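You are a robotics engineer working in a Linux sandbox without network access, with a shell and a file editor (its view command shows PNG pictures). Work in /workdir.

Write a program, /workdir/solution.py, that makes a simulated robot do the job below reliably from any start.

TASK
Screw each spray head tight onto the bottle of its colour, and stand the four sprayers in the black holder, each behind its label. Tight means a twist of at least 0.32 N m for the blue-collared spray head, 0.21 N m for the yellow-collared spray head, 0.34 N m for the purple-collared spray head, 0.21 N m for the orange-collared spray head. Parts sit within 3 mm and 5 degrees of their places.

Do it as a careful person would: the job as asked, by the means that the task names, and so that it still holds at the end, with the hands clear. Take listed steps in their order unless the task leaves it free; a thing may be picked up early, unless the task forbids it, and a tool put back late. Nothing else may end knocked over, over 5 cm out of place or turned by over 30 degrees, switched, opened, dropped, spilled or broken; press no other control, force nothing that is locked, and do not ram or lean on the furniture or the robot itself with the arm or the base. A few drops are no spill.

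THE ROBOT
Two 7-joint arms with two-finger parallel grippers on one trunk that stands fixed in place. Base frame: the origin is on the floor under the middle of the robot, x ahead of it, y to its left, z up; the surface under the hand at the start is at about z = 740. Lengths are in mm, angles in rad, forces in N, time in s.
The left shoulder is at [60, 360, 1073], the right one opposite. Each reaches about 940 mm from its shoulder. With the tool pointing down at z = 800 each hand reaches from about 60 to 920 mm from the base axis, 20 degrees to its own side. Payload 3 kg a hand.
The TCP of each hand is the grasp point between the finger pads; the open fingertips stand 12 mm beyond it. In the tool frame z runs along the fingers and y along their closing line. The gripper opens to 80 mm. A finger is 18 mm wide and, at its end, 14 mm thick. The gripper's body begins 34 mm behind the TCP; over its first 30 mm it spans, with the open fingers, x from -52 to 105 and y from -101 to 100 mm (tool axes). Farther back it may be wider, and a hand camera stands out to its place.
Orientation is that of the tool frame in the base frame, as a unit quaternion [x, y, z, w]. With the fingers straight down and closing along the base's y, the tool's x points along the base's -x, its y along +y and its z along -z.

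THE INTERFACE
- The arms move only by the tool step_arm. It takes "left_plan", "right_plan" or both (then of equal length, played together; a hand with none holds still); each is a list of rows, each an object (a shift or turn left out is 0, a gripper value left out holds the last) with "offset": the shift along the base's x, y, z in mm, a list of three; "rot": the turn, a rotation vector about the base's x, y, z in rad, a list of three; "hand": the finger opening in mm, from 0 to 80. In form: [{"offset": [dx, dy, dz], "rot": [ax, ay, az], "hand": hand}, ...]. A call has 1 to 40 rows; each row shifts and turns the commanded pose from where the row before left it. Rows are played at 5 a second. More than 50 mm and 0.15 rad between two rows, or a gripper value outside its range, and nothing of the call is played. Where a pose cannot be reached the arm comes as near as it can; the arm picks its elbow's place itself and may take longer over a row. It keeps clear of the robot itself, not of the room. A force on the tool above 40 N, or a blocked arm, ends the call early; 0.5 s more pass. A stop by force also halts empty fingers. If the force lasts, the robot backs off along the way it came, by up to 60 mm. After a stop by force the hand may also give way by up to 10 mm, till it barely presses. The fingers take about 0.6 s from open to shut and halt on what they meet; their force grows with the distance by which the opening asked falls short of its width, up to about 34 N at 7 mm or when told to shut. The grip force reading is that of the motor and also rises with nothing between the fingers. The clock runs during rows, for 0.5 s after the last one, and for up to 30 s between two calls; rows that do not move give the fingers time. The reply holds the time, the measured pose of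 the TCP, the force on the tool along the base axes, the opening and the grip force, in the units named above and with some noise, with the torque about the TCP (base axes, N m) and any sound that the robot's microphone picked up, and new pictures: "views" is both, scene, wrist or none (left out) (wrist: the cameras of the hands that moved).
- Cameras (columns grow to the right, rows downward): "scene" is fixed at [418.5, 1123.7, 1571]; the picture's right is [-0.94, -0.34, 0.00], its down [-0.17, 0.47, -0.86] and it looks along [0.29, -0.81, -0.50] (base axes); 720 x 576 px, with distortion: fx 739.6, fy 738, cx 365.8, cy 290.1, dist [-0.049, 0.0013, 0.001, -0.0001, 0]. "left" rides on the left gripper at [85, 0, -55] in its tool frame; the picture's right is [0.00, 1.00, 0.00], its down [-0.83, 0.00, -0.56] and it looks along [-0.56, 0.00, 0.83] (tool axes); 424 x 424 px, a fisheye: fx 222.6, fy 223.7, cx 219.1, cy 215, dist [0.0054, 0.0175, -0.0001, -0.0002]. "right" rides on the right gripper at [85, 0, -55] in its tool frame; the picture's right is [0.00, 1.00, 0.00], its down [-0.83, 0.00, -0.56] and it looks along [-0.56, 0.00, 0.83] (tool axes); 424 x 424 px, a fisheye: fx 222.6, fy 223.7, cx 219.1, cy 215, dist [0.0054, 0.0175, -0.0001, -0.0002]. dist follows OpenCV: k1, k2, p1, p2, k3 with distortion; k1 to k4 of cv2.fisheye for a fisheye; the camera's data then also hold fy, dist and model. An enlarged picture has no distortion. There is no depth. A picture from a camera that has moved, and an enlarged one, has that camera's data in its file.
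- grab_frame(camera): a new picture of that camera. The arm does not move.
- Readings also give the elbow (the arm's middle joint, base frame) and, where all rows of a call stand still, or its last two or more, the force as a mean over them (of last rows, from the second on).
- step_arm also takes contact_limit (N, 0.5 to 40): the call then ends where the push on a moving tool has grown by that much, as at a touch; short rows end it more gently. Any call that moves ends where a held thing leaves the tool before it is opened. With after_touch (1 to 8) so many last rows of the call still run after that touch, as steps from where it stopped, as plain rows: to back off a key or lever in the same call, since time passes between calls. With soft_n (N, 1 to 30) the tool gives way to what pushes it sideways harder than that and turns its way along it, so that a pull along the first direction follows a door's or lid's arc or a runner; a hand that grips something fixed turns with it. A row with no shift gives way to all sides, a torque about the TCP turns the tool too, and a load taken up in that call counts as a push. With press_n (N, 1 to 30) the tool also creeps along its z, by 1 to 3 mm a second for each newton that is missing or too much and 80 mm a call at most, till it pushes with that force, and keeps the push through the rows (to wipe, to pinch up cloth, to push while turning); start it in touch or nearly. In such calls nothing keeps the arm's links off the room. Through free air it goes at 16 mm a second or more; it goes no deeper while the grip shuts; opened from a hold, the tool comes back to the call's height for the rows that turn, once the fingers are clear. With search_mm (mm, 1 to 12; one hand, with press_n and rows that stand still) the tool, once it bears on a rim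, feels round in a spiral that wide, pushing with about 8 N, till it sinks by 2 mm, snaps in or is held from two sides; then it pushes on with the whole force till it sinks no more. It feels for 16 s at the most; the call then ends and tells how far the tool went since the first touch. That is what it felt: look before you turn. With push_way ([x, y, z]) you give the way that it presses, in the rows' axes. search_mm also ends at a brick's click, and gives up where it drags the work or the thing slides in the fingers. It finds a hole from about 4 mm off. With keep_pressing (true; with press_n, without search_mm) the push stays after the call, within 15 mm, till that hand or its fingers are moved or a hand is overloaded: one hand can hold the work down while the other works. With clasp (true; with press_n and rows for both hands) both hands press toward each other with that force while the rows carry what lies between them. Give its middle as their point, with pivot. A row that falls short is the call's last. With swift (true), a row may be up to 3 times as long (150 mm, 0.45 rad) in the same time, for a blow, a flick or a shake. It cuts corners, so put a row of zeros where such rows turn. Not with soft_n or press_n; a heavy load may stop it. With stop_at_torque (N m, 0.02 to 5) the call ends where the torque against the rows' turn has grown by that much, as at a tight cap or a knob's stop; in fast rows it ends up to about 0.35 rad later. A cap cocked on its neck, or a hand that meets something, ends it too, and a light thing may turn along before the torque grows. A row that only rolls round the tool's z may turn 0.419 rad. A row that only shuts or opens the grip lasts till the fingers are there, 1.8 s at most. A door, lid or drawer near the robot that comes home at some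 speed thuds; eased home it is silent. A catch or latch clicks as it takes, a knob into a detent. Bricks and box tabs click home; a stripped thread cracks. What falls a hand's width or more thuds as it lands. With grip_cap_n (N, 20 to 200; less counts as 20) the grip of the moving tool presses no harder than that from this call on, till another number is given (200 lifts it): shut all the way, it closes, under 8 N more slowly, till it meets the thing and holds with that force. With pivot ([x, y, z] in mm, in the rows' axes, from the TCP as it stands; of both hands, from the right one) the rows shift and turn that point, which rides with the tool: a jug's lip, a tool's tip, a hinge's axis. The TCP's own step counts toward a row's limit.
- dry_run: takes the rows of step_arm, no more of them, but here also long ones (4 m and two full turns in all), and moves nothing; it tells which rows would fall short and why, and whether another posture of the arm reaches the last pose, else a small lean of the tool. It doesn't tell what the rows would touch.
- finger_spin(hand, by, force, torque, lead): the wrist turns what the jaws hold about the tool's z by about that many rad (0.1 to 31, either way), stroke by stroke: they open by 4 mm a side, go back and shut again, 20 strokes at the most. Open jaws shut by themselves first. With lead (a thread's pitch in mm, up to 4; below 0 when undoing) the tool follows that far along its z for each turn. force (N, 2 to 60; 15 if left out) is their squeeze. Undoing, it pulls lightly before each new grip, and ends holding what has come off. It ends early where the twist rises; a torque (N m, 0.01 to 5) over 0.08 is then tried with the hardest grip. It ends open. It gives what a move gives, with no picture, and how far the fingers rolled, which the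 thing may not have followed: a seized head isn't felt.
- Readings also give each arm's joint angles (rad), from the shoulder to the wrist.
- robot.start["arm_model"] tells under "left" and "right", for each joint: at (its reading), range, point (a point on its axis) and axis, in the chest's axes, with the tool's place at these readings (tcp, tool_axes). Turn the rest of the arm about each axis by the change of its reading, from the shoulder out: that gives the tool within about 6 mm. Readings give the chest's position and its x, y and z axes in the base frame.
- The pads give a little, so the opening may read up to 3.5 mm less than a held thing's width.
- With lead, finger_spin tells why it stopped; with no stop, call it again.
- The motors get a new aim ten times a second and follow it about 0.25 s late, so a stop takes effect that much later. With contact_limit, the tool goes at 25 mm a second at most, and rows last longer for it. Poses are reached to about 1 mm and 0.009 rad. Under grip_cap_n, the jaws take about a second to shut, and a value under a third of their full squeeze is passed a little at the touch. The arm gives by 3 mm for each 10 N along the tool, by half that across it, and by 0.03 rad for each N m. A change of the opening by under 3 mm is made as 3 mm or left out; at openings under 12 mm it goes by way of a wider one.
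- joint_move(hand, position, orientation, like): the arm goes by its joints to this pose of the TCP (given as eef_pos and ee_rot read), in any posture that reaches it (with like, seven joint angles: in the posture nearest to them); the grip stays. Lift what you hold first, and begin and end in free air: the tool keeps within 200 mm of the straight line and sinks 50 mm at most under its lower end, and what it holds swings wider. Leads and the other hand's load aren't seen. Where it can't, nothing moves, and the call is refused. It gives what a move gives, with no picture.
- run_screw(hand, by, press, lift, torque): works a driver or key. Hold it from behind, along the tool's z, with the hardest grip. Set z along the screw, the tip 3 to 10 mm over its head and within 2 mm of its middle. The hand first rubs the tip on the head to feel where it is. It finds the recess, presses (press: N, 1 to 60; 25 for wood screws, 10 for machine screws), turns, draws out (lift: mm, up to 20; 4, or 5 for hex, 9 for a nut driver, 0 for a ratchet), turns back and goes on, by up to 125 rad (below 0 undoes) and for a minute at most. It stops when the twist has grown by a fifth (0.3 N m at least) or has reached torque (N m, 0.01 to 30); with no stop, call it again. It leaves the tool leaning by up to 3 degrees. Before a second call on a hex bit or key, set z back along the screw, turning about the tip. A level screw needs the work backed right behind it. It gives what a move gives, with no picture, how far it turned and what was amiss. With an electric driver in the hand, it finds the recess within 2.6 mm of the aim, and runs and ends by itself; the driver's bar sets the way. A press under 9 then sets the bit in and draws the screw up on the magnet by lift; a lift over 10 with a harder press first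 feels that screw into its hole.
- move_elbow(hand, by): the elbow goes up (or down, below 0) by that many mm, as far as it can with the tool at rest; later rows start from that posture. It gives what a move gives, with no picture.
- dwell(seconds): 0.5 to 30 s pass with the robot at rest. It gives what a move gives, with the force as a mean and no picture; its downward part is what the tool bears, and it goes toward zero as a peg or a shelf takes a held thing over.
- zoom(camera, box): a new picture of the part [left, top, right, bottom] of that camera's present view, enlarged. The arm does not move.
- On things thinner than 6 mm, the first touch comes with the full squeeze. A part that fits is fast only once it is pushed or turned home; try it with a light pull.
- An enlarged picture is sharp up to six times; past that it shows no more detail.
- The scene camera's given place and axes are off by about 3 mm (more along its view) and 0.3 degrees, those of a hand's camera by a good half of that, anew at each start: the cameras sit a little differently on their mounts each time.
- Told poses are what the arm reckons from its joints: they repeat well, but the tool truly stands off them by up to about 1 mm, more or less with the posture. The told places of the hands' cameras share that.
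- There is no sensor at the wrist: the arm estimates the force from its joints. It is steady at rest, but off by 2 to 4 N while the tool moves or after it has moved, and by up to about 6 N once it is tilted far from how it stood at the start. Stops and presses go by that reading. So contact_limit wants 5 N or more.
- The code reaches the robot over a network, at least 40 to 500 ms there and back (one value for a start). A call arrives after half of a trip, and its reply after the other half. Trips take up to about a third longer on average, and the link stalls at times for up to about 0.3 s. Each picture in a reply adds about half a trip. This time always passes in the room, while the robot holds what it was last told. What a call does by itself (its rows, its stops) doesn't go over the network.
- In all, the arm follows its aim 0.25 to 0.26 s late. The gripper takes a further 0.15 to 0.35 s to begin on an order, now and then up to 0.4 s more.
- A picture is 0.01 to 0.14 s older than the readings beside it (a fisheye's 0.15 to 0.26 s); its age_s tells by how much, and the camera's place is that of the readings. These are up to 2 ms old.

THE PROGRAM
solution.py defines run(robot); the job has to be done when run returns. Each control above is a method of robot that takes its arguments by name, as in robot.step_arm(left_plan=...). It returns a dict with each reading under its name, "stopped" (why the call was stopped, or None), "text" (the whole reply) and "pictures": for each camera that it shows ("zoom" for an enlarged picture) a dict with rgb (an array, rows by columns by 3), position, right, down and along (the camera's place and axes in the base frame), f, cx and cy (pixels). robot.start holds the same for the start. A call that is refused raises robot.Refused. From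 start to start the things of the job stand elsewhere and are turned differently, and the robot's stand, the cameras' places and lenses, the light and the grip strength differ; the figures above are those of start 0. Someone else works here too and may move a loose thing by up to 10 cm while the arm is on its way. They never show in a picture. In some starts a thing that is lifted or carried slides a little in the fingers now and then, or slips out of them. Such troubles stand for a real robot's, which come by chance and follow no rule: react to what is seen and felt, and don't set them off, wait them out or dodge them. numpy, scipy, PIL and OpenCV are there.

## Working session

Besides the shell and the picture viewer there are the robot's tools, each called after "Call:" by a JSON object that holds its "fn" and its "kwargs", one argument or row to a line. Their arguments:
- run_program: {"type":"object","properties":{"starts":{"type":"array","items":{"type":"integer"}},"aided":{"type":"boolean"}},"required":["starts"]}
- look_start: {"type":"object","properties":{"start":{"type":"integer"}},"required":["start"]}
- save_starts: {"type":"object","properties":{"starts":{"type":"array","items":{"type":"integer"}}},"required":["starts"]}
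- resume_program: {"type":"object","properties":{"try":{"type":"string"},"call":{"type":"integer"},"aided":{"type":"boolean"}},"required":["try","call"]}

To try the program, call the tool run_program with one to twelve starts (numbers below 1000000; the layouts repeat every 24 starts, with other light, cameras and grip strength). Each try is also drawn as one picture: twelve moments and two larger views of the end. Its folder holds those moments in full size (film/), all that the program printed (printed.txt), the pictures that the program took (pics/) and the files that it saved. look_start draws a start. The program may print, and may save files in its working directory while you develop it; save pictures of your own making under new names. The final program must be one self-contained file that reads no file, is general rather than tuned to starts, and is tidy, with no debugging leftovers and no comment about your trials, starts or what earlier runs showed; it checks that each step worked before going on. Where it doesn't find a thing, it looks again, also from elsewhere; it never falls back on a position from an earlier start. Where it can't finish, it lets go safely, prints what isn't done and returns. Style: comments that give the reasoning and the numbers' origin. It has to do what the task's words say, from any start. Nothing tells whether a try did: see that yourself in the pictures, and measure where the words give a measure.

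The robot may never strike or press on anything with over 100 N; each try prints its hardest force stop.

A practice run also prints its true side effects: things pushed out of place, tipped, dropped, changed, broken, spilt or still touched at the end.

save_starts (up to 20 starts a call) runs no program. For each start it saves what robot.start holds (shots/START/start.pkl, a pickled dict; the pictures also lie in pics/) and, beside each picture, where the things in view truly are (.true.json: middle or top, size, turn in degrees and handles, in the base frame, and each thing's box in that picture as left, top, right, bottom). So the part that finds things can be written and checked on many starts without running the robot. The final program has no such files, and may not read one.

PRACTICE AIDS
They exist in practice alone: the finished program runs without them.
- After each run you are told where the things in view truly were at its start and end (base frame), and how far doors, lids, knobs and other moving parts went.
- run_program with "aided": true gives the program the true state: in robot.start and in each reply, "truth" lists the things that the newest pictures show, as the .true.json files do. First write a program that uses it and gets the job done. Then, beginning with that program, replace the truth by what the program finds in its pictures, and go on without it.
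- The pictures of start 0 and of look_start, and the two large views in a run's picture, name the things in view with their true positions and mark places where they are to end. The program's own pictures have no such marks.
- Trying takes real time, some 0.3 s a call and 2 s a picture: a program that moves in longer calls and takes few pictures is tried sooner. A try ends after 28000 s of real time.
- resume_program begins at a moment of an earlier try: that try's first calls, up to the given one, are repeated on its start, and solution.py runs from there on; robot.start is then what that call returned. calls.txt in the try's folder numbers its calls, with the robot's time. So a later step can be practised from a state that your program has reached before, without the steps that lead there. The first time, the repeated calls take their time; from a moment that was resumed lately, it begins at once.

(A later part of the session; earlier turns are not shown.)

```bash
cd /workdir && wc -l src/*.py && cat src/00_doc.py src/10_geometry.py src/20_shapes.py src/25_things.py
```

```text
   10 src/00_doc.py
  100 src/10_geometry.py
  184 src/20_shapes.py
  121 src/25_things.py
  321 src/30_vision.py
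  256 src/40_planning.py
  364 src/50_cell.py
  581 src/60_job.py
 1937 total
"""Screw four spray heads onto their bottles and stand the sprayers in the holder.

For each colour: the bottle is set on a free spot in front of the holder; the head is taken from
the rack (or picked up where it lies) and its tube is fed into the bottle; the right hand runs the
thread down; the left hand holds the bottle while the right one tightens; and the sprayer is stood
in the cup behind its label. Things are found by fitting the outlines of their shapes to the
pictures, and every step is checked by sight or by feel. After a mishap the robot looks over the
bench again and goes on from what it finds.
"""

import itertools
from collections import Counter, namedtuple
from contextlib import suppress
from functools import lru_cache

import cv2
import numpy as np
from scipy.spatial import ConvexHull
from scipy.spatial.transform import Rotation

DEG = np.pi / 180
TABLE = 740.0  # height of the table top, from the robot's description
HANDS = ("left", "right")
OTHER = {"left": "right", "right": "left"}
OUTWARD = {"left": 1, "right": -1}  # along y
TIGHT = {"blue": 0.32, "yellow": 0.21, "purple": 0.34, "orange": 0.21}  # N m, from the task
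COLOURS = tuple(TIGHT)
RANDOM = np.random.default_rng(0)


class Trouble(Exception):
    """A step did not work out; the caller looks again and tries anew."""


# ---------------------------------------------------------------------------------------------
# Poses: 4 x 4 matrices, in mm and rad
# ---------------------------------------------------------------------------------------------

def motion(twist):
    """The pose (or stack of poses) that is given by a shift and a rotation vector."""
    twist = np.asarray(twist, float)
    pose = np.zeros(twist.shape[:-1] + (4, 4))
    turned = Rotation.from_rotvec(twist[..., 3:].reshape(-1, 3)).as_matrix()
    pose[..., :3, :3] = turned.reshape(twist.shape[:-1] + (3, 3))
    pose[..., :3, 3] = twist[..., :3]
    pose[..., 3, 3] = 1
    return pose


def shift(x=0.0, y=0.0, z=0.0):
    return motion([x, y, z, 0, 0, 0])


def turn(x=0.0, y=0.0, z=0.0):
    return motion([0, 0, 0, x, y, z])


def turn_about(point, angle):
    """A turn about the vertical through a point."""
    return shift(*point) @ turn(z=angle) @ shift(*-np.asarray(point))


def inverse(pose):
    return np.linalg.inv(pose)


def apply(pose, points):
    return np.asarray(points) @ pose[:3, :3].T + pose[:3, 3]


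def place(pose):
    return pose[..., :3, 3]


def heading(pose):
    return np.arctan2(pose[1, 0], pose[0, 0])


def lean(pose):
    """The angle between a pose's z and the vertical."""
    return np.arccos(np.clip(pose[2, 2], -1, 1))


def length(vectors):
    return np.linalg.norm(vectors, axis=-1)


def wrap(angle):
    return (angle + np.pi) % (2 * np.pi) - np.pi


def difference(start, end):
    """The shift and the rotation vector, in base axes, that lead from one pose to another."""
    turned = end[..., :3, :3] @ np.swapaxes(start[..., :3, :3], -1, -2)
    return np.concatenate([place(end) - place(start), Rotation.from_matrix(turned).as_rotvec()], -1)


def advanced(start, twist):
    """The counterpart of difference: the pose(s) that a twist in base axes leads to."""
    end = motion(twist)
    end[..., :3, :3] = end[..., :3, :3] @ start[..., :3, :3]
    end[..., :3, 3] += place(start)
    return end


def line(start, end, step, angle):
    """Evenly spaced poses after start, up to end, at most step mm and angle rad apart."""
    twist = difference(start, end)
    count = max(1, int(np.ceil(max(length(twist[:3]) / step, length(twist[3:]) / angle))))
    return advanced(start, np.arange(1, count + 1)[:, None] / count * twist)


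# ---------------------------------------------------------------------------------------------
# Shapes. Everything is made of convex parts, which serve both for matching outlines in the
# pictures and for keeping clear. Sizes are in mm, measured in enlarged pictures of the things.
# ---------------------------------------------------------------------------------------------

class Part:
    """A convex piece. Its tint is the colour by which it is recognised, if any."""

    def __init__(self, corners, tint=None):
        corners = np.asarray(corners, float)
        hull = ConvexHull(corners)
        self.tint = tint
        self.corners = corners[hull.vertices]
        self.triangles = corners[hull.simplices]
        self.planes = np.unique(hull.equations.round(4), axis=0)
        self.low, self.high = corners.min(0), corners.max(0)

    def distance(self, points):
        """Signed distance of points; beyond an edge it comes out short, which is the safe side."""
        return (points @ self.planes[:, :3].T + self.planes[:, 3]).max(1)

    def entry(self, eye, points):
        """Where the rays from eye through points enter the part: 1 at the point, inf if never."""
        height = self.planes[:, :3] @ eye + self.planes[:, 3]
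        rate = (points - eye) @ self.planes[:, :3].T + 1e-9
        share = -height / rate
        first = np.where(rate < 0, share, 0).max(1)
        last = np.where(rate > 0, share, np.inf).min(1)
        return np.where(first < last, first, np.inf)

    @lru_cache(maxsize=None)
    def skin(self, spacing):
        """Points all over the surface, about this far apart."""
        points = []
        for a, b, c in self.triangles:
            count = int(2 * length(np.array([a - b, b - c, c - a])).max() / spacing) + 1
            u, v = np.mgrid[:count + 1, :count + 1].reshape(2, -1, 1) / count
            points.append((a + u * (b - a) + v * (c - a))[(u + v).ravel() <= 1])
        points = np.vstack([self.corners] + points)
        return points[np.unique(np.round(points / spacing), axis=0, return_index=True)[1]]


def block(xs, ys, zs, tint=None):
    return Part(list(itertools.product(xs, ys, zs)), tint)


def slab(outline, width, tint=None):
    """A part with this (x, z) outline, centred on y = 0."""
    return Part([(x, side * width / 2, z) for x, z in outline for side in (-1, 1)], tint)


def lathed(profile, tint=None, pose=np.eye(4), sides=32):
    """A round part with this (z, radius) profile."""
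    angles = np.arange(sides) * 2 * np.pi / sides
    widen = 1 + (np.pi / sides) ** 2 / 6  # gives the polygon the mean width of the circle
    rings = [(widen * r * np.cos(a), widen * r * np.sin(a), z) for z, r in profile for a in angles]
    return Part(apply(pose, rings), tint)


class Thing:
    """Convex parts that move together. The pose is None while the thing has not been found."""

    def __init__(self, name, parts, pose=None):
        self.name, self.parts, self.pose = name, list(parts), pose

    def bounds(self):
        return (np.min([part.low for part in self.parts], 0),
                np.max([part.high for part in self.parts], 0))

    def skin(self, spacing=4):
        return np.vstack([part.skin(spacing) for part in self.parts])

    def ball(self):
        """The middle and the radius of a ball round the tinted parts."""
        corners = np.vstack([part.corners for part in self.parts if part.tint])
        middle = (corners.min(0) + corners.max(0)) / 2
        return apply(self.pose, middle), length(corners - middle).max()


TUBE = [(0, 0, 0), (0.8, 0, -65), (5, 0, -117)]


def head_parts(colour):
    """Origin in the middle of the collar's lower edge, z up its axis, x towards the nozzle.

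    Collar, nozzle and trigger (in three pieces) have the colour; top, neck, pump and tube do not.
    """
    parts = [
        lathed([(0, 16.2), (0.8, 17), (14.2, 17), (15, 16.2)], colour),
        lathed([(47.4, 7.7), (60.6, 7), (64.5, 4.3)], colour, shift(z=50) @ turn(y=90 * DEG), 16),
        slab([(33.5, 41.5), (45.7, 41.5), (48.3, 24.5), (34.3, 17.7)], 10.5, colour),
        slab([(48.3, 24.5), (34.3, 17.7), (46.8, 5.5), (54.3, 5.5)], 10.5, colour),
        slab([(46.8, 5.5), (54.3, 5.5), (61, -10.7), (57.2, -12.1)], 10.5, colour),
        slab([(-30, 44), (-31, 48.3), (-15, 57.3), (17, 61), (46.5, 57.5), (46.5, 42)], 14.4),
        lathed([(15, 13.5), (18.5, 13.5), (38, 7)], sides=12),
        slab([(-9, 25), (8, 25), (33, 29), (33, 42), (-14, 44)], 10),
    ]
    square = np.array([(1.8, 0, 0), (0, 1.8, 0), (-1.8, 0, 0), (0, -1.8, 0)])
    return parts + [Part(np.vstack([square + a, square + b])) for a, b in zip(TUBE, TUBE[1:])]


SMOOTH = [(0, 32), (2, 37), (6, 40), (15, 41), (25, 40.8), (40, 39.6), (60, 36.7), (80, 32.5),
          (95, 28.6), (110, 23.7), (120, 18.6), (126.4, 13.3), (142.5, 13.3)]
FLUTED = [(0, 28), (3, 33), (8, 36.2), (20, 38.9), (40, 39.4), (60, 38), (80, 33.9), (100, 27.1),
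          (115, 19.1), (123.8, 13.3), (139.5, 13.3)]
PROFILES = {"yellow": SMOOTH, "orange": SMOOTH, "blue": FLUTED, "purple": FLUTED}


def bottle_parts(colour):
    """Origin in the middle of the foot."""
    return [lathed(PROFILES[colour][:-1], colour), lathed(PROFILES[colour][-2:], colour)]


CUP_PITCH = 100.0
CUP_YS = CUP_PITCH * np.arange(-1.5, 2)
CUP_FLOOR = 4.0
LABEL_X = -55.2


def holder_parts(labels=()):
    """Origin on the table between the middle cups, y along the row, labels towards -x."""
    parts = [lathed([(0, 47.8), (30, 47.8)], "black", shift(y=y), 48) for y in CUP_YS]
    parts.append(block((LABEL_X, LABEL_X + 3), (-200, 200), (0, 34), "black"))
    parts.append(block((LABEL_X, 49.8), (-200, 200), (0, CUP_FLOOR), "black"))
    for y, colour in zip(CUP_YS, labels):
        parts.append(block((LABEL_X - 0.3, LABEL_X - 0.1), (y - 40, y + 40), (6.5, 30.5), colour))
    return parts


RING_PITCH = 70.0
RING_XS = RING_PITCH * np.arange(-1.5, 2)
RING_FLOOR = 127.0
RACK_FOOT = np.array([140, 30, 5])  # half its length, half its width, and its height


def rack_parts():
    """Origin on the table under the middle of the beam, x along it."""
    parts = [block(*zip(RACK_FOOT * (-1, -1, 0), RACK_FOOT)), block((-138, 138), (-8, 8), (120, 126))]
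    parts += [block((x - 3, x + 3), (-8, 8), (0, 126)) for x in (-135, 135)]
    return parts + [lathed([(121, 21), (137, 21)], pose=shift(x), sides=16) for x in RING_XS]


# The bench top in the holder's frame, as its two corners. A wall rises from its far edge.
BENCH = np.array([(-300, -365, 0), (228, 335, 0)])


def room_parts():
    """The table tops, the wall, and what stands on the tables either side, in the holder's frame."""
    (_, right, _), (far, left, _) = BENCH
    return [block((-700, far), (-1500, 1500), (-100, 0)),
            block((far - 5, far + 200), (-1500, 1500), (-100, 1500)),
            block((-700, far), (left + 40, 1500), (0, 90)),
            block((-700, far), (-1500, right - 150), (0, 260)),
            block((40, far), (-1500, right - 10), (0, 30))]


@lru_cache(maxsize=None)
def hand_parts(hand, opening):
    """A hand in its tool frame; the two are mirror images of each other."""
    def wedge(*corners):
        return Part([(side * x, OUTWARD[hand] * y, z) for x, y, z in corners for side in (-1, 1)])

    parts = [
        wedge((18, -102, -34), (18, 102, -34), (18, -102, -108), (24, 98, -100), (24, 88, -108)),  # palm
        block((-53, -18), (-17, 17), (-81, -44)),  # box on its back
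        slab([(74, -62), (98, -47), (113, -68), (90, -83)], 27),  # camera
        slab([(28, -87), (30, -99), (86, -78), (80, -68)], 12),  # its stalk
        lathed([(-295, 44), (-108, 44), (-91, 32)], sides=16),  # wrist
        wedge((34, 25, -108), (34, 25, -152), (33, 91, -110), (33, 91, -135)),  # bump on it
        wedge((7, -40, -108), (7, -40, -126), (7, -104, -108), (7, -98, -126)),  # plug
    ]
    for side in (-1, 1):
        face = opening / 2
        parts.append(block((-9, 9), (side * face, side * (face + 14)), (-7, 12)))
        parts.append(wedge(*[(10.5, side * (face + y), z)
                             for y, z in ((3, -7), (14, -5), (26, -20), (26, -35), (10, -35))]))
    return parts


# The black pads of the open fingers, on which the hand's camera is calibrated.
PAD_PARTS = [Part([(side_x * x, side_y * y, z) for side_x in (-1, 1) for y in (40.2, 49.2)
                   for x, z in ((9.2, -5), (9.2, 9.2), (6.7, 11.7))], "black") for side_y in (-1, 1)]


# ---------------------------------------------------------------------------------------------
# The loose things and how they can be held
# ---------------------------------------------------------------------------------------------

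DOWN = turn(y=np.pi)  # the tool with its fingers down and its camera towards -x
ROLLS = (np.eye(4), turn(z=np.pi))  # the two ways round in which the jaws can close
SHROUD = 52.0  # height of the middle of a head's flat-sided top over its collar's edge
SLIPPED_ON = 8.0  # a collar drops this far over the neck before the threads meet,
SEATED = 12.0  # and sits this far over it, about one turn later, when it is home

# pose: the tool in the thing's frame; width: of the thing there; opening: of the jaws before.
Grasp = namedtuple("Grasp", "pose width opening penalty")


def tilted(degrees):
    """The tool pointing down and leaning this far towards -x, about its closing line."""
    return turn(y=-degrees * DEG) @ DOWN


def shroud_grasps(base=0.0, tilts=(0,)):
    """By the flat sides of the head's top, best with the camera behind, where no trigger is in its way."""
    return [Grasp(shift(z=base + SHROUD) @ tilted(tilt) @ roll, 14.4, 40, abs(tilt) / 150 + penalty)
            for tilt in tilts for roll, penalty in zip(ROLLS, (0, 0.4))]


def flank_grasps(x, z, closing, width, tilts, swings, short=4, penalty=0.0):
    """From either flank of a head, at (x, z) of its outline.

    The jaws close at an angle of closing degrees to the head's axis, with 4 mm of play a side. They
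    stay short of its middle by some mm, which keeps their tips off the table.
    """
    return [Grasp(shift(x, 0, z) @ turn(y=closing * DEG) @ turn(x=(side * 90 + swing) * DEG)
                  @ tilted(tilt) @ roll @ shift(z=-short),
                  width, max(round(width) + 8, 16), penalty + (abs(tilt) + abs(swing)) / 500)
            for side in (-1, 1) for tilt in tilts for swing in swings for roll in ROLLS]


def round_grasps(height, width, opening, tilts):
    """From all round a bottle."""
    return [Grasp(shift(z=height) @ turn(z=side * DEG) @ tilted(tilt) @ roll, width, opening, tilt / 400)
            for side in range(0, 360, 20) for tilt in tilts for roll in ROLLS]


class Head(Thing):
    """Hangs in a ring of the rack, or lies on a flank with its tube 10 degrees up."""

    rests = [shift(z=TABLE + RING_FLOOR)] + [shift(z=TABLE + 18.5) @ turn(x=side * 100 * DEG)
                                             for side in (-1, 1)]

    def __init__(self, colour):
        super().__init__(f"{colour} head", head_parts(colour))

    def threaded(self):
        """Whether the tube goes down through a ring or a neck; nothing else holds a head so high."""
        return lean(self.pose) < 60 * DEG and place(self.pose)[2] > TABLE + 110

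    def grasps(self):
        """The holds in which it can be put on a bottle."""
        return (shroud_grasps(0, range(-60, 61, 15))
                + flank_grasps(0, 2, 90, 34, range(-30, 31, 10), (-15, 0, 15)))

    def makeshift_grasps(self):
        """Holds that only serve to get it out of a corner."""
        grasps = []
        for x, height in ((14, 60), (-13, 58)):  # between its top and the collar's edge, beside the tube
            grasps += flank_grasps(x, height / 2, 0, height, range(-24, 25, 8), (-10, 0, 10), short=8)
        for x, z, closing in ((0.4, -30, 89), (0.7, -55, 89), (2, -80, 85), (4, -105, 85)):  # by the tube
            grasps += flank_grasps(x, z, closing, 3.5, range(-60, 61, 15), (-20, 0, 20), penalty=-z / 1000)
        # By the trigger's tip alone, which does not pull the trigger.
        return grasps + flank_grasps(54.5, -2.5, 64, 5.5, range(-42, 43, 6), range(-8, 9, 4), penalty=0.2)


class Bottle(Thing):
    rests = [shift(z=TABLE), shift(z=TABLE + 44) @ turn(x=98 * DEG)]

    def __init__(self, colour):
        super().__init__(f"{colour} bottle", bottle_parts(colour))
        self.height = PROFILES[colour][-1][0]

    def grasps(self):
        """By the neck, with the fingertips just short of the shoulder."""
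        return round_grasps(self.height - 2, 27, 56, (0, 20, 35, 50, 65))

    def seats(self):
        """The poses, all round, of a head that has dropped onto the standing bottle."""
        return [shift(*place(self.pose)) @ shift(z=self.height - SLIPPED_ON) @ turn(z=angle * DEG)
                for angle in range(0, 360, 15)]


class Sprayer(Thing):
    """A bottle with its head on, in the bottle's frame with x towards the nozzle."""

    rests = Bottle.rests[:1] + [Bottle.rests[1] @ turn(z=a * DEG) for a in (-20, 45, 135, 200)]

    def __init__(self, colour, pose):
        super().__init__(f"{colour} sprayer", [], pose)
        self.colour, self.height, self.tight = colour, PROFILES[colour][-1][0], False
        self.seat(SLIPPED_ON)

    def seat(self, depth):
        """Put the collar this far down over the neck."""
        self.collar = self.height - depth
        self.parts = bottle_parts(self.colour) + [Part(part.corners + [0, 0, self.collar], part.tint)
                                                  for part in head_parts(self.colour)]

    def grasps(self):
        if upright(self):
            return shroud_grasps(self.collar, range(-30, 31, 15))
        return (shroud_grasps(self.collar, range(-75, 76, 15))
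                + flank_grasps(0, self.collar + 3, 90, 34, (-10, 0, 10), range(-80, 81, 20)))


def clearance(thing):
    """The height of a thing's lowest point over the table."""
    return apply(thing.pose, thing.skin())[:, 2].min() - TABLE


def upright(thing):
    return lean(thing.pose) < 20 * DEG
```

```bash
cd /workdir && cat src/40_planning.py
```

```text
# ---------------------------------------------------------------------------------------------
# Reaching and keeping clear
# ---------------------------------------------------------------------------------------------

class Kinematics:
    """One arm, from the robot's own model of it. Works on whole stacks of poses at once."""

    def __init__(self, start, hand):
        model = start["arm_model"][hand]
        chest, self.tool = np.eye(4), np.eye(4)
        chest[:3] = np.c_[np.transpose(start["chest axes"]), start["chest position"]]
        self.tool[:3] = np.c_[np.transpose(model["tool_axes"]), model["tcp"]]
        self.tool = chest @ self.tool
        self.points = apply(chest, model["point"])
        self.axes = np.array(model["axis"]) @ chest[:3, :3].T
        self.at = np.array(model["at"])
        self.low, self.high = np.array(model["range"]).T
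        self.low[3] = 0.55  # the elbow's offset makes the arm straight at 0.47 rad already
        self.bulge = -75 * OUTWARD[hand]  # the forearm curves round the inner side of the wrist's hinge

    def forward(self, joints):
        """The tool's poses, and a point on each joint's axis and its direction."""
        pose = np.tile(np.eye(4), (len(joints), 1, 1))
        points, axes = np.empty((2, len(joints), 7, 3))
        for i, (point, axis) in enumerate(zip(self.points, self.axes)):
            points[:, i], axes[:, i] = pose[:, :3, :3] @ point + place(pose), pose[:, :3, :3] @ axis
            swing = Rotation.from_rotvec(np.outer(joints[:, i] - self.at[i], axis)).as_matrix()
            pose[:, :3, :3] = pose[:, :3, :3] @ swing
            pose[:, :3, 3] = points[:, i] - pose[:, :3, :3] @ point
        return pose @ self.tool, points, axes

    def solve(self, poses):
        """Elbow-up joint angles, and their slack (rad) to the nearest limit; -1 if out of reach."""
        poses = np.reshape(poses, (-1, 4, 4))
        joints = np.tile([0, 0.2, 0, 1.9, 0, 1.0, 0], (len(poses), 1))
        wrist = place(poses) - 200 * poses[:, :3, 2] - self.points[0]
        joints[:, 0] = np.arctan2(wrist[:, 1], wrist[:, 0])
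        rest = Rotation.from_matrix((inverse(self.forward(joints)[0]) @ poses)[:, :3, :3]).as_quat()
        joints[:, 6] = 2 * np.arctan2(rest[:, 2], rest[:, 3])
        scale = np.array([1 / 300] * 3 + [1] * 3)  # 300 mm weigh as much as one radian
        for step in range(30):
            now, points, axes = self.forward(joints)
            error = difference(now, poses) * scale
            transposed = np.concatenate([np.cross(axes, place(now)[:, None] - points), axes], 2) * scale
            jacobian = np.swapaxes(transposed, 1, 2)
            # The spare joint is spent on staying away from the limits, with the elbow up.
            wish = 0.4 * (np.exp(3 * (self.low - joints)) - np.exp(3 * (joints - self.high)))
            wish[:, 2] -= 0.1 * joints[:, 2]
            wish[:, 6] = 0
            wish = wish[..., None] * (step < 24)
            change = (wish + transposed @ np.linalg.solve(jacobian @ transposed + 2e-3 * np.eye(6),
                                                          error[..., None] - jacobian @ wish))[..., 0]
            joints += change / np.maximum(1, abs(change).max(1, keepdims=True) / 0.4)
            joints[:, :6] = np.clip(joints, self.low, self.high)[:, :6]
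        middle = (self.low[6] + self.high[6]) / 2
        joints[:, 6] = middle + wrap(joints[:, 6] - middle)
        slack = np.minimum(joints - self.low, self.high - joints).min(1)
        return joints, np.where(length(error) < 0.01, slack, -1.0)

    def forearm(self, joints):
        """The middles of balls of FOREARM_RADIUS that cover the forearm and the wrist's hinge."""
        _, points, axes = self.forward(np.atleast_2d(joints))
        elbow, wrist = points[:, 3], points[:, 4]
        return np.vstack([wrist + share * (elbow - wrist) + side * (1 - share) * self.bulge * axes[:, 5]
                          for share in np.linspace(0, 1, 8) for side in (0, 0.5, 1)])

    def links(self, joints):
        """Upper arm, forearm and wrist as parts in the base frame."""
        _, (points,), (axes,) = self.forward(np.atleast_2d(joints))
        points[5] += self.bulge * axes[5]
        ball = lathed([(FOREARM_RADIUS * np.sin(a), FOREARM_RADIUS * np.cos(a)) for a in (-1.2, -0.4, 0.4, 1.2)],
                      sides=8).corners
        # The arm is a third thicker at the shoulder and the elbow than at the wrist.
        return [Part(np.vstack([points[i] + (1.35 if i < 4 else 1.1) * ball for i in ends]))
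                for ends in ((1, 2, 3), (3, 4, 5), (4, 6))]


FOREARM_RADIUS = 55.0
AMPLE = 40.0  # gaps beyond this many mm are not worked out


class Obstacles:
    """Things as they stand now, ready for measuring gaps."""

    def __init__(self, things):
        self.entries = []
        for thing in things:
            corners = apply(thing.pose, list(itertools.product(*zip(*thing.bounds()))))
            self.entries.append((corners.min(0), corners.max(0), inverse(thing.pose), thing.parts))

    def gap(self, points, radius=0.0):
        """The least gap between the things and balls round these points."""
        nearest = AMPLE + radius
        if not len(points):
            return AMPLE
        columns = np.ascontiguousarray(points.T)
        least, most = columns.min(1), columns.max(1)
        for low, high, back, parts in self.entries:
            reach = max(nearest, 0)
            if (least > high + reach).any() or (most < low - reach).any():
                continue
            local = back[:3, :3] @ within(columns, low - reach, high + reach) + back[:3, 3:]
            for part in parts if local.size else ():
                near = within(local, part.low - max(nearest, 0), part.high + max(nearest, 0))
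                if near.size:
                    nearest = min(nearest, part.distance(near.T).min())
        return nearest - radius


def within(columns, low, high):
    return columns[:, ((columns > low[:, None]) & (columns < high[:, None])).all(0)]


@lru_cache(maxsize=None)
def hand_skin(hand, opening):
    return Thing(hand, hand_parts(hand, opening)).skin(5)


class Leg:
    """The ways from one pose of a hand to another, turning one way round.

    roll is the last joint's angle at the start; clouds are the skins of the hand and of its load,
    if any, in the tool frame. A state is the place of the load (or else of the tool), how much of
    the turn is done, and a further turn for wriggling out of a corner. All are in mm: turns count
    by how far they swing a point LEVER mm out.
    """

    LEVER = 150.0

    def __init__(self, arm, roll, start, goal, long_way, clouds, obstacles):
        self.arm, self.roll, self.start, self.clouds, self.obstacles = arm, roll, start, clouds, obstacles
        self.pivot = clouds[1].mean(0) if clouds[1:] else np.zeros(3)
        quaternion = Rotation.from_rotvec(difference(start, goal)[3:]).as_quat()
        self.yaw = wrap(2 * np.arctan2(quaternion[2], quaternion[3]))
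        self.tilt = difference(start, turn(z=-self.yaw) @ goal)[3:]
        self.yaw -= long_way * np.copysign(2 * np.pi, self.yaw)
        self.swing = self.LEVER * (abs(self.yaw) + length(self.tilt)) + 1e-6
        self.ends = np.array([[*apply(start, self.pivot), 0, 0, 0, 0],
                              [*apply(goal, self.pivot), self.swing, 0, 0, 0]])
        self.end_gaps = np.array([self.gaps(end) for end in self.ends])

    def pose(self, state):
        share = state[3] / self.swing
        extra, yaw, tilt = motion([[0, 0, 0, *state[4:] / self.LEVER], [0, 0, 0, 0, 0, share * self.yaw],
                                   [0, 0, 0, *share * self.tilt]])
        pose = extra @ yaw @ tilt @ self.start
        pose[:3, 3] = state[:3] - pose[:3, :3] @ self.pivot
        return pose

    def gaps(self, state):
        pose = self.pose(state)
        return np.array([self.obstacles.gap(apply(pose, cloud)) for cloud in self.clouds])

    def advance(self, state, target, margin):
        """The farthest free state on the straight way from state to target."""
        step = 3.0
        while length(target - state) > 1e-6:
            ahead = state + min(1, step / length(target - state)) * (target - state)
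            gaps = self.gaps(ahead)
            # The ends are as tight as they are; the full margin is asked for only away from them.
            away = np.maximum(length(self.ends - ahead) - 10, 0)[:, None]
            if (gaps < np.minimum(margin, (self.end_gaps - 1 + 0.15 * away).min(0))).any():
                return state
            state, step = ahead, max(3, 0.7 * gaps.min())
        return target

    def free(self, states, margin):
        return all(self.advance(a, b, margin) is b for a, b in zip(states, states[1:]))

    def overrun(self, joints):
        """How far the wrist, rolling on from where it is, is past its stops in each of these postures."""
        rolls = np.unwrap([self.roll, *joints[:, 6]])[1:]
        return np.maximum(self.arm.low[6] - rolls, rolls - self.arm.high[6]).clip(0)

    def postures(self, states):
        return self.arm.solve(sum(self.stretches(states), [self.start]))

    def turnable(self):
        return self.overrun(self.postures(self.ends)[0])[-1] < 0.2

    def workable(self, states):
        """Whether the arm can go through the states, with its forearm clear."""
        joints, slack = self.postures(states)
        overrun = self.overrun(joints)
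        return ((slack[1:] > -1).all() and overrun.max() < overrun[0] + 0.1
                and self.obstacles.gap(self.arm.forearm(joints[1:]), FOREARM_RADIUS) > 0)

    def over(self, first, rise):
        """From a state up, across at this much over the higher end, and down to the goal."""
        raised = np.array([first, self.ends[1]])
        raised[:, 2] = raised[:, 2].max() + rise
        return [first, raised[0], raised[1], self.ends[1]]

    def detour(self, opening, finishes, spread, margin, rounds):
        """Go on from the opening states in random strides until one of finishes(state) is free.

        Returns all states of that way, or None.
        """
        paths, visits, cells = [opening], [0], set()
        for _ in range(rounds):
            # Each cell is entered once, and the least tried goes next: that drives the search outward.
            index = np.argmin(visits + 3 * RANDOM.random(len(visits)))
            visits[index] += 1
            stride = spread * RANDOM.normal(size=7) * (RANDOM.random(7) < 0.6)
            path = paths[index] + [self.advance(paths[index][-1], paths[index][-1] + stride, margin)]
            cell = tuple(np.round(path[-1] / [10, 10, 10, 80, 40, 40, 50]))
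            if cell in cells or path[-1] is path[-2] or not self.workable(path):
                continue
            cells.add(cell)
            paths.append(path)
            visits.append(0)
            for finish in finishes(path[-1]):
                if self.free(finish, margin) and self.workable(path + finish):
                    short = opening[:-1] + self.shortened(path[len(opening) - 1:], margin)
                    return (short if self.workable(short + finish) else path) + finish
        return None

    def shortened(self, states, margin):
        if len(states) < 3:
            return states
        jump = next(i for i in range(len(states) - 1, 0, -1)
                    if i == 1 or self.free([states[0], states[i]], margin))
        return states[:1] + self.shortened(states[jump:], margin)

    def stretches(self, states):
        """For each straight stretch, poses along it that are near enough to be joined by lines."""
        return [[self.pose(state) for state in np.linspace(a, b, int(length(b - a) / 40) + 2)[1:]]
                for a, b in zip(states, states[1:]) if length(b - a) > 0.01]

    def ways(self, keep_low):
        """Free ways, each as its stretches and its margin in mm, the roomiest first."""
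        start, goal = self.ends
        # A bottle that is let slip from low down stays on its foot.
        for rise in (0, 35) if keep_low else ():
            states = _, first, last, _ = self.over(start, rise)
            if self.free([start, first], 4) and self.free([last, goal], 4):
                if not (self.free([first, last], 10) and self.workable(states)):
                    states = self.detour([start, first], lambda state, last=last: [[state, last]],
                                         [70, 70, 0, 50, 0, 0, 0], 10, 100)
                if states:
                    yield self.stretches(states + [goal]), 10
        for margin in (25, 12, 4):
            for states in (self.over(start, 0), [start, goal], *self.high_ways(start)):
                if self.free(states, margin) and self.workable(states):
                    yield self.stretches(states), margin

    def high_ways(self, first):
        return [self.over(first, rise) for rise in (50, 120, 220)]

    def wriggle(self, margin):
        """A way out of a corner, if one is found; for when no plain way is free."""
        states = self.detour([self.ends[0]], self.high_ways, [25, 25, 20, 25, 15, 15, 50], margin, 600)
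        if states:
            yield self.stretches(states), margin
```

```bash
cd /workdir && cat src/50_cell.py
```

```text
# ---------------------------------------------------------------------------------------------
# The robot's hands
# ---------------------------------------------------------------------------------------------

ROW_TURN = 0.145  # rad; a row may turn 0.15
TOUCH = 7.0  # N; the force reading wanders by up to 4 N while the tool moves


class Hands:
    """Moves and readings. A hand's load is the thing that it holds and the tool's pose on it."""

    def __init__(self, robot):
        self.robot, self.state = robot, robot.start
        self.arms = {hand: Kinematics(robot.start, hand) for hand in HANDS}
        self.loads = {}

    def pose(self, hand):
        pose = shift(*self.state[f"{hand}_eef_pos"])
        pose[:3, :3] = Rotation.from_quat(self.state[f"{hand}_ee_rot"]).as_matrix()
        return pose

    def opening(self, hand):
        return self.state[f"{hand}_grip_width"]

    def joints(self, hand):
        return np.array(self.state[f"{hand}_joint angles"])

    def body(self, hand):
        return Thing(hand, hand_parts(hand, round(self.opening(hand))), self.pose(hand))

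    def arm(self, hand):
        return Thing(f"{hand}-arm", self.arms[hand].links(self.joints(hand)), np.eye(4))

    def load(self, hand):
        return self.loads[hand][0] if hand in self.loads else None

    def attach(self, hand, thing):
        """From now on the thing, where it is believed to be, moves with the hand."""
        self.loads[hand] = thing, inverse(thing.pose) @ self.pose(hand)

    def holding_at(self, hand, pose):
        """The tool's pose that brings its load to this pose."""
        return pose @ self.loads[hand][1]

    def rows(self, hand, poses):
        poses = np.array([self.pose(hand), *poses])
        return [{"offset": twist[:3].tolist(), "rot": twist[3:].tolist()}
                for twist in difference(poses[:-1], poses[1:])]

    def play(self, hand, rows, **options):
        """Play rows; returns why they were stopped, or None."""
        for first in range(0, len(rows), 40):
            self.state = self.robot.step_arm(**{f"{hand}_plan": rows[first:first + 40]}, **options)
            if self.state["stopped"]:
                break
        for holder, (thing, hold) in list(self.loads.items()):
            thing.pose = self.pose(holder) @ inverse(hold)
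            if self.opening(holder) < 1.0:  # even a tube keeps the jaws 2 mm apart
                del self.loads[holder]
                raise Trouble(f"the {thing.name} slipped out of the {holder} hand")
        return self.state["stopped"]

    def follow(self, hand, stretches, step, **options):
        """Go through the poses at step mm a row, pausing after each stretch to keep its corner."""
        poses = [self.pose(hand)]
        for stretch in stretches:
            for pose in stretch:
                poses += list(line(poses[-1], pose, step, min(ROW_TURN, step / Leg.LEVER)))
            poses += poses[-1:] * 2
        return self.play(hand, self.rows(hand, poses[1:]), **options)

    def move(self, hand, goal, step=20, within=1.5, **options):
        """Go straight to a pose, and make up for what the arm falls short."""
        for _ in range(3):
            miss = difference(self.pose(hand), goal)
            if length(miss[:3]) < within and length(miss[3:]) < within / 100:
                return
            stopped = self.follow(hand, [[goal]], step, **options)
            if stopped:
                raise Trouble(stopped)
        if length(place(self.pose(hand)) - place(goal)) > 3 + within:
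            raise Trouble(f"the {hand} hand does not get to its place")

    def lower(self, hand, depth):
        """Go down gently by depth at most; returns whether something was touched."""
        return bool(self.play(hand, [{"offset": [0, 0, -1.5]}] * int(depth / 1.5), contact_limit=5))

    def grip(self, hand, opening):
        """Work the jaws; the still rows cover the gripper's delay."""
        self.play(hand, [{"hand": float(opening)}, {}, {}])

    def unwind(self, hand):
        """Rows slowly wind an arm's first and third joints against each other; undo that in free air."""
        (joints,), (slack,) = self.arms[hand].solve(self.pose(hand))
        change = abs(joints - self.joints(hand))
        if slack > 0.1 and change[0] > 0.4 and change[6] < 2 and not self.load(hand):
            with suppress(self.robot.Refused):  # then it is done at the next chance
                self.state = self.robot.joint_move(hand=hand, position=self.state[f"{hand}_eef_pos"],
                                                   orientation=self.state[f"{hand}_ee_rot"],
                                                   like=joints.tolist())

    def in_reach(self, hand, poses):
        """Whether the robot says that it can go through these poses."""
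        poses = poses[::-(len(poses) // 40 + 1)][::-1]
        try:
            reply = self.robot.dry_run(**{f"{hand}_plan": self.rows(hand, poses)})
        except self.robot.Refused:
            return False
        return "fall short" not in reply["text"]


# ---------------------------------------------------------------------------------------------
# The work cell: where things are, and getting about among them
# ---------------------------------------------------------------------------------------------

# Standard deviations (mm, rad) of what is known of a pose before a look.
FLAT = [30, 30, 0.3, 1e-3, 1e-3, 0.2]  # standing on a level surface
LYING = [20, 20, 0.3, 0.1, 0.1, 0.3]
LOOSE = [20, 20, 20, 0.3, 0.3, 0.3]
HANGING = [20, 20, 1, 0.03, 0.03, 0.3]
HELD = [4, 1, 4, 0.05, 0.15, 0.05]  # in the tool frame, where the pads fix y
MATCHED = 0.65  # a thing in its true pose matches about 0.9 of its outline, in a false one 0.4


def gaze(eye, target):
    """The tool's pose that puts its camera at eye, aimed at target, with the fingers below."""
    x, y, z = np.subtract(target, eye)
    # The camera sits at (85, 0, -55) in the tool frame and is turned 34 degrees to the fingers.
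    tilt = np.arctan2(np.hypot(x, y), -z) / DEG - 34
    return shift(*eye) @ turn(z=np.arctan2(y, x)) @ tilted(tilt) @ shift(-85, 0, 55)


class Cell:
    def __init__(self, robot):
        self.robot, self.hands = robot, Hands(robot)
        self.holder, self.rack = Thing("holder", holder_parts()), Thing("rack", rack_parts())
        self.room = Thing("room", room_parts())
        self.labels = None
        self.loose = []
        self.white = {camera: np.ones(3) for camera in (*HANDS, "scene")}
        self.corrections = {hand: np.zeros(3) for hand in HANDS}
        self.start_poses = {hand: self.hands.pose(hand) for hand in HANDS}

    def known(self, *but):
        return [thing for thing in (self.holder, self.rack, *self.loose)
                if thing.pose is not None and thing not in but]

    def in_sight(self):
        return self.known() + [*map(self.hands.body, HANDS), *map(self.hands.arm, HANDS)]

    def cup(self, colour):
        return self.holder.pose @ shift(y=CUP_YS[self.labels.index(colour)], z=CUP_FLOOR)

    # Pictures

    def view(self, camera, picture):
        if camera == "scene":  # its 3 mm and 0.3 degrees come to 8 mm at the table
            return View(picture, self.white[camera], camera, camera, 8.0)
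        tool = self.hands.pose(camera)
        return View(picture, self.white[camera], camera, (camera, *np.round(place(tool))), 0.8,
                    tool[:3, :3] @ self.corrections[camera])

    def overview(self, cameras=(*HANDS, "scene")):
        return [self.view(camera, self.robot.grab_frame(camera=camera)["pictures"][camera])
                for camera in cameras]

    def close_ups(self, cameras, point, radius):
        """Enlarged views of a ball, from those of the cameras that have it in their picture."""
        views = []
        for camera in cameras:
            # A hand's camera sees the point now as it saw this other one at the start.
            lens = View(self.robot.start["pictures"][camera], 1, camera, camera, 0)
            seen = point if camera == "scene" else apply(
                self.start_poses[camera] @ inverse(self.hands.pose(camera)), point)
            pixel = lens.project(seen)[0]
            if lens.contains(pixel, 15):
                half = np.clip(radius * lens.focal[0] / length(seen - lens.eye), lens.size[0] / 12, 140)
                pixel = np.clip(pixel, half, lens.size - half)
                box = [int(edge) for edge in (*pixel - half, *pixel + half)]
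                views.append(self.view(camera, self.robot.zoom(camera=camera, box=box)["pictures"]["zoom"]))
        return views

    def balance(self):
        """Take the white of each camera from the bench, the palest thing in front of the robot."""
        spots = [(x, y, TABLE) for x in range(480, 860, 10) for y in range(-260, 100, 10)]
        for view in self.overview():
            pixels = view.project(spots)
            colours = sample(view.rgb, pixels[view.contains(pixels)][None])[0]
            pale = colours.min(1) >= np.percentile(colours.min(1), 60)
            self.white[view.camera] = self.white[view.camera] * np.median(colours[pale], 0)

    def calibrate(self, hand):
        """Find how the camera sits on its mount from where it sees the open fingers' pads."""
        tool = self.hands.pose(hand)
        pads = Thing("pads", PAD_PARTS, tool)
        views = [view for y in (-45, 45) for view in self.close_ups([hand], apply(tool, (0, y, 3)), 24)]
        for view in views:
            view.doubt = 1e-3
        if fit({pads: (tool, [5, 5, 5, 1e-4, 1e-4, 1e-4])}, views, [], 5)[pads] < MATCHED:
            return False
        self.corrections[hand] = self.corrections[hand] - place(inverse(tool) @ pads.pose)
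        return True

    # Finding things

    def doubt(self, thing):
        """Settle a thing on what bears it; returns what is known of its pose before a look."""
        for hand in HANDS:
            if self.hands.load(hand) is thing:
                return self.hands.pose(hand), HELD
        if thing is self.holder:
            return thing.pose, [30, 30, 0.3, 1e-3, 1e-3, 0.01]
        x, y, z = place(thing.pose)
        if isinstance(thing, Head):
            if upright(thing) and abs(z - TABLE - RING_FLOOR) < 10:
                thing.pose = shift(x, y, TABLE + RING_FLOOR) @ turn(z=heading(thing.pose))
                return thing.pose, HANGING
        elif lean(thing.pose) < 7 * DEG and abs(z - TABLE) < 10:
            in_cup = (abs(apply(inverse(self.holder.pose), (x, y, z))[:2]) < (50, 200)).all()
            thing.pose = shift(x, y, TABLE + in_cup * CUP_FLOOR) @ turn(z=heading(thing.pose))
            return thing.pose, FLAT
        # What lies rests on the table or on the rack's foot, which fixes its distance from a camera.
        points, ground = apply(thing.pose, thing.skin()), TABLE
        if self.rack.pose is not None:
            ground += RACK_FOOT[2] * (abs(apply(inverse(self.rack.pose), points)) < RACK_FOOT - 2)[:, :2].all(1)
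        afloat = (points[:, 2] - ground).min()
        if abs(afloat) < 12 and lean(thing.pose) > 70 * DEG:
            thing.pose = shift(z=-afloat) @ thing.pose
            return shift(*thing.ball()[0]), LYING
        return thing.pose, LOOSE

    def match(self, things, views, reach=10.0):
        """Fit things to the views; returns the worst share of matched outline among them."""
        doubts = {thing: self.doubt(thing) for thing in things}
        return min(fit(doubts, views, self.in_sight(), reach).values()) if views else 0.0

    def best_match(self, thing, guesses, views):
        """Leave the thing in the best pose that the guesses lead to; returns how well it matches."""
        best = (0.0, None)
        for guess in guesses:
            thing.pose = guess
            fit({thing: (guess, LOOSE)}, views, self.in_sight(), 20)
            best = max(best, (self.match([thing], views), thing.pose), key=lambda result: result[0])
            if best[0] > 0.93:
                break
        share, thing.pose = best
        return share

    def confirm(self, thing, views):
        """Whether a thing still is where it was; its pose, known from close by, is kept if so."""
        pose = thing.pose
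        middle, radius = thing.ball()
        for closer in (False, True):
            views = self.close_ups((*HANDS, "scene"), middle, radius + 20) if closer else views
            if self.match([thing], views, 8) > MATCHED:
                if length(thing.ball()[0] - middle) < 4:
                    thing.pose = pose
                return True
            thing.pose = pose
        return False

    def find(self, thing, views):
        """Search the bench and its borders for a thing; its pose is None if it does not show."""
        low, high = apply(self.holder.pose, BENCH + [(-40, -110, 0), (-22, 90, 0)])[:, :2]
        guesses = search(thing, thing.rests, views, self.known(thing), low, high)
        if not isinstance(thing, Head) and self.best_match(thing, guesses, views) > 0.85:
            return True
        tried = []
        for guess in guesses:
            thing.pose = guess
            middle, radius = thing.ball()
            if any(length(middle - other) < 40 for other in tried):
                continue
            tried.append(middle)
            close = self.close_ups((*HANDS, "scene"), middle, radius + 45)
            corners = np.clip(middle[:2] + [[-radius - 70], [radius + 70]], low, high)
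            nearby = search(thing, thing.rests + [None], close, self.known(thing), *corners) if close else []
            if self.best_match(thing, nearby, close) > MATCHED:
                return True
        thing.pose = None
        return False

    def find_holder(self, views):
        self.holder.pose = search_holder(views)
        fit({self.holder: (self.holder.pose, FLAT)}, views, self.in_sight(), 20)
        self.labels = read_labels(self.holder.pose, views)
        self.holder.parts = holder_parts(self.labels or ())
        self.room.pose = self.holder.pose = self.holder.pose if self.labels else None

    def rack_poses(self, heads):
        """The poses of the rack in which these heads hang in its rings."""
        spots = np.array(sorted((place(head.pose) for head in heads), key=lambda spot: spot[0]))
        along = spots[-1] - spots[0] if len(spots) > 1 else self.holder.pose[:3, 0]
        rings = np.round(length(spots - spots[0]) / RING_PITCH)
        middle = shift(*spots.mean(0)[:2], TABLE) @ turn(z=np.arctan2(along[1], along[0]))
        return [middle @ shift(-RING_XS[0] - RING_PITCH * (first + rings.mean()))
                for first in range(max(1, len(RING_XS) - int(rings[-1])))]

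    def find_rack(self):
        """The white rack hardly shows on the white bench, but the heads that hang in it do."""
        heads = [thing for thing in self.known() if isinstance(thing, Head) and upright(thing)]
        if not heads:
            return
        options = self.rack_poses(heads)
        views = self.close_ups((*HANDS, "scene"), place(np.mean(options, 0)) + (0, 0, 90), 180)
        # With an end ring empty, the edges tell which end that is.
        best = np.argmax([edge_strength(Thing("rack", self.rack.parts, pose), views, self.in_sight())
                          for pose in options])
        self.rack.pose = options[best]
        # Once the rings are known to hide half of each collar, the heads come out better.
        self.match(heads, views)
        self.rack.pose = min(self.rack_poses(heads), key=lambda pose: length(place(pose - options[best])))

    # Getting about

    def obstacles(self, *but, hand=None):
        """All that is known, but for some things; with hand given, the other hand as well."""
        things = self.known(*but) + ([self.room] if self.room.pose is not None else [])
        return Obstacles(things + ([self.hands.body(OTHER[hand])] if hand else []))

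    def routes(self, hand, start, roll, goal, clouds, obstacles, keep_low=False):
        """Ways from start, where the wrist has this roll, to goal that the whole arm can go."""
        legs = [Leg(self.hands.arms[hand], roll, start, goal, long_way, clouds, obstacles)
                for long_way in (False, True)]
        legs = [leg for leg in legs if leg.turnable()]
        return itertools.chain(*[leg.ways(keep_low) for leg in legs],
                               *[leg.wriggle(margin) for margin in (6, 4, 3) for leg in legs])

    def travel(self, hand, goal):
        """Take a hand and its load to a pose, clear of everything."""
        hands, load = self.hands, self.hands.load(hand)
        start = hands.pose(hand)
        if length(difference(start, goal) * [1, 1, 1, 100, 100, 100]) < 5:
            return
        clouds = [hand_skin(hand, round(hands.opening(hand)))]
        if load:
            clouds.append(apply(inverse(start) @ load.pose, load.skin()))
        keep_low = isinstance(load, (Bottle, Sprayer)) and upright(load)
        for stretches, margin in self.routes(hand, start, hands.joints(hand)[6], goal, clouds,
                                             self.obstacles(load, hand=hand), keep_low):
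            if hands.in_reach(hand, sum(stretches, [])):
                stopped = hands.follow(hand, stretches, min(2 * margin, 30 if load else 45))
                if stopped:
                    raise Trouble(stopped)
                hands.move(hand, goal, within=3)
                return
        raise Trouble(f"the {hand} hand finds no way to {place(goal).round()}")

    def watch(self, hand, eye, target):
        """Take a hand's camera to eye, high over the things, and aim it at target."""
        self.travel(hand, gaze(eye, target))
        self.hands.unwind(hand)

    def stand_by(self, hand, *spots):
        """Park a hand on its own side of where the other will work, watching that place."""
        spots = np.array(spots)
        target = np.r_[spots.mean(0)[:2], TABLE + 120]
        side = OUTWARD[hand]
        # 380 mm leave room for both wrists; and a hand stays on its own side of the robot.
        busy = np.r_[spots[:, 1], place(self.hands.pose(OTHER[hand]))[1]]
        y = side * max((side * busy).max() + 380, 150)
        self.watch(hand, (min(target[0], 500), y, TABLE + 430), target)
```

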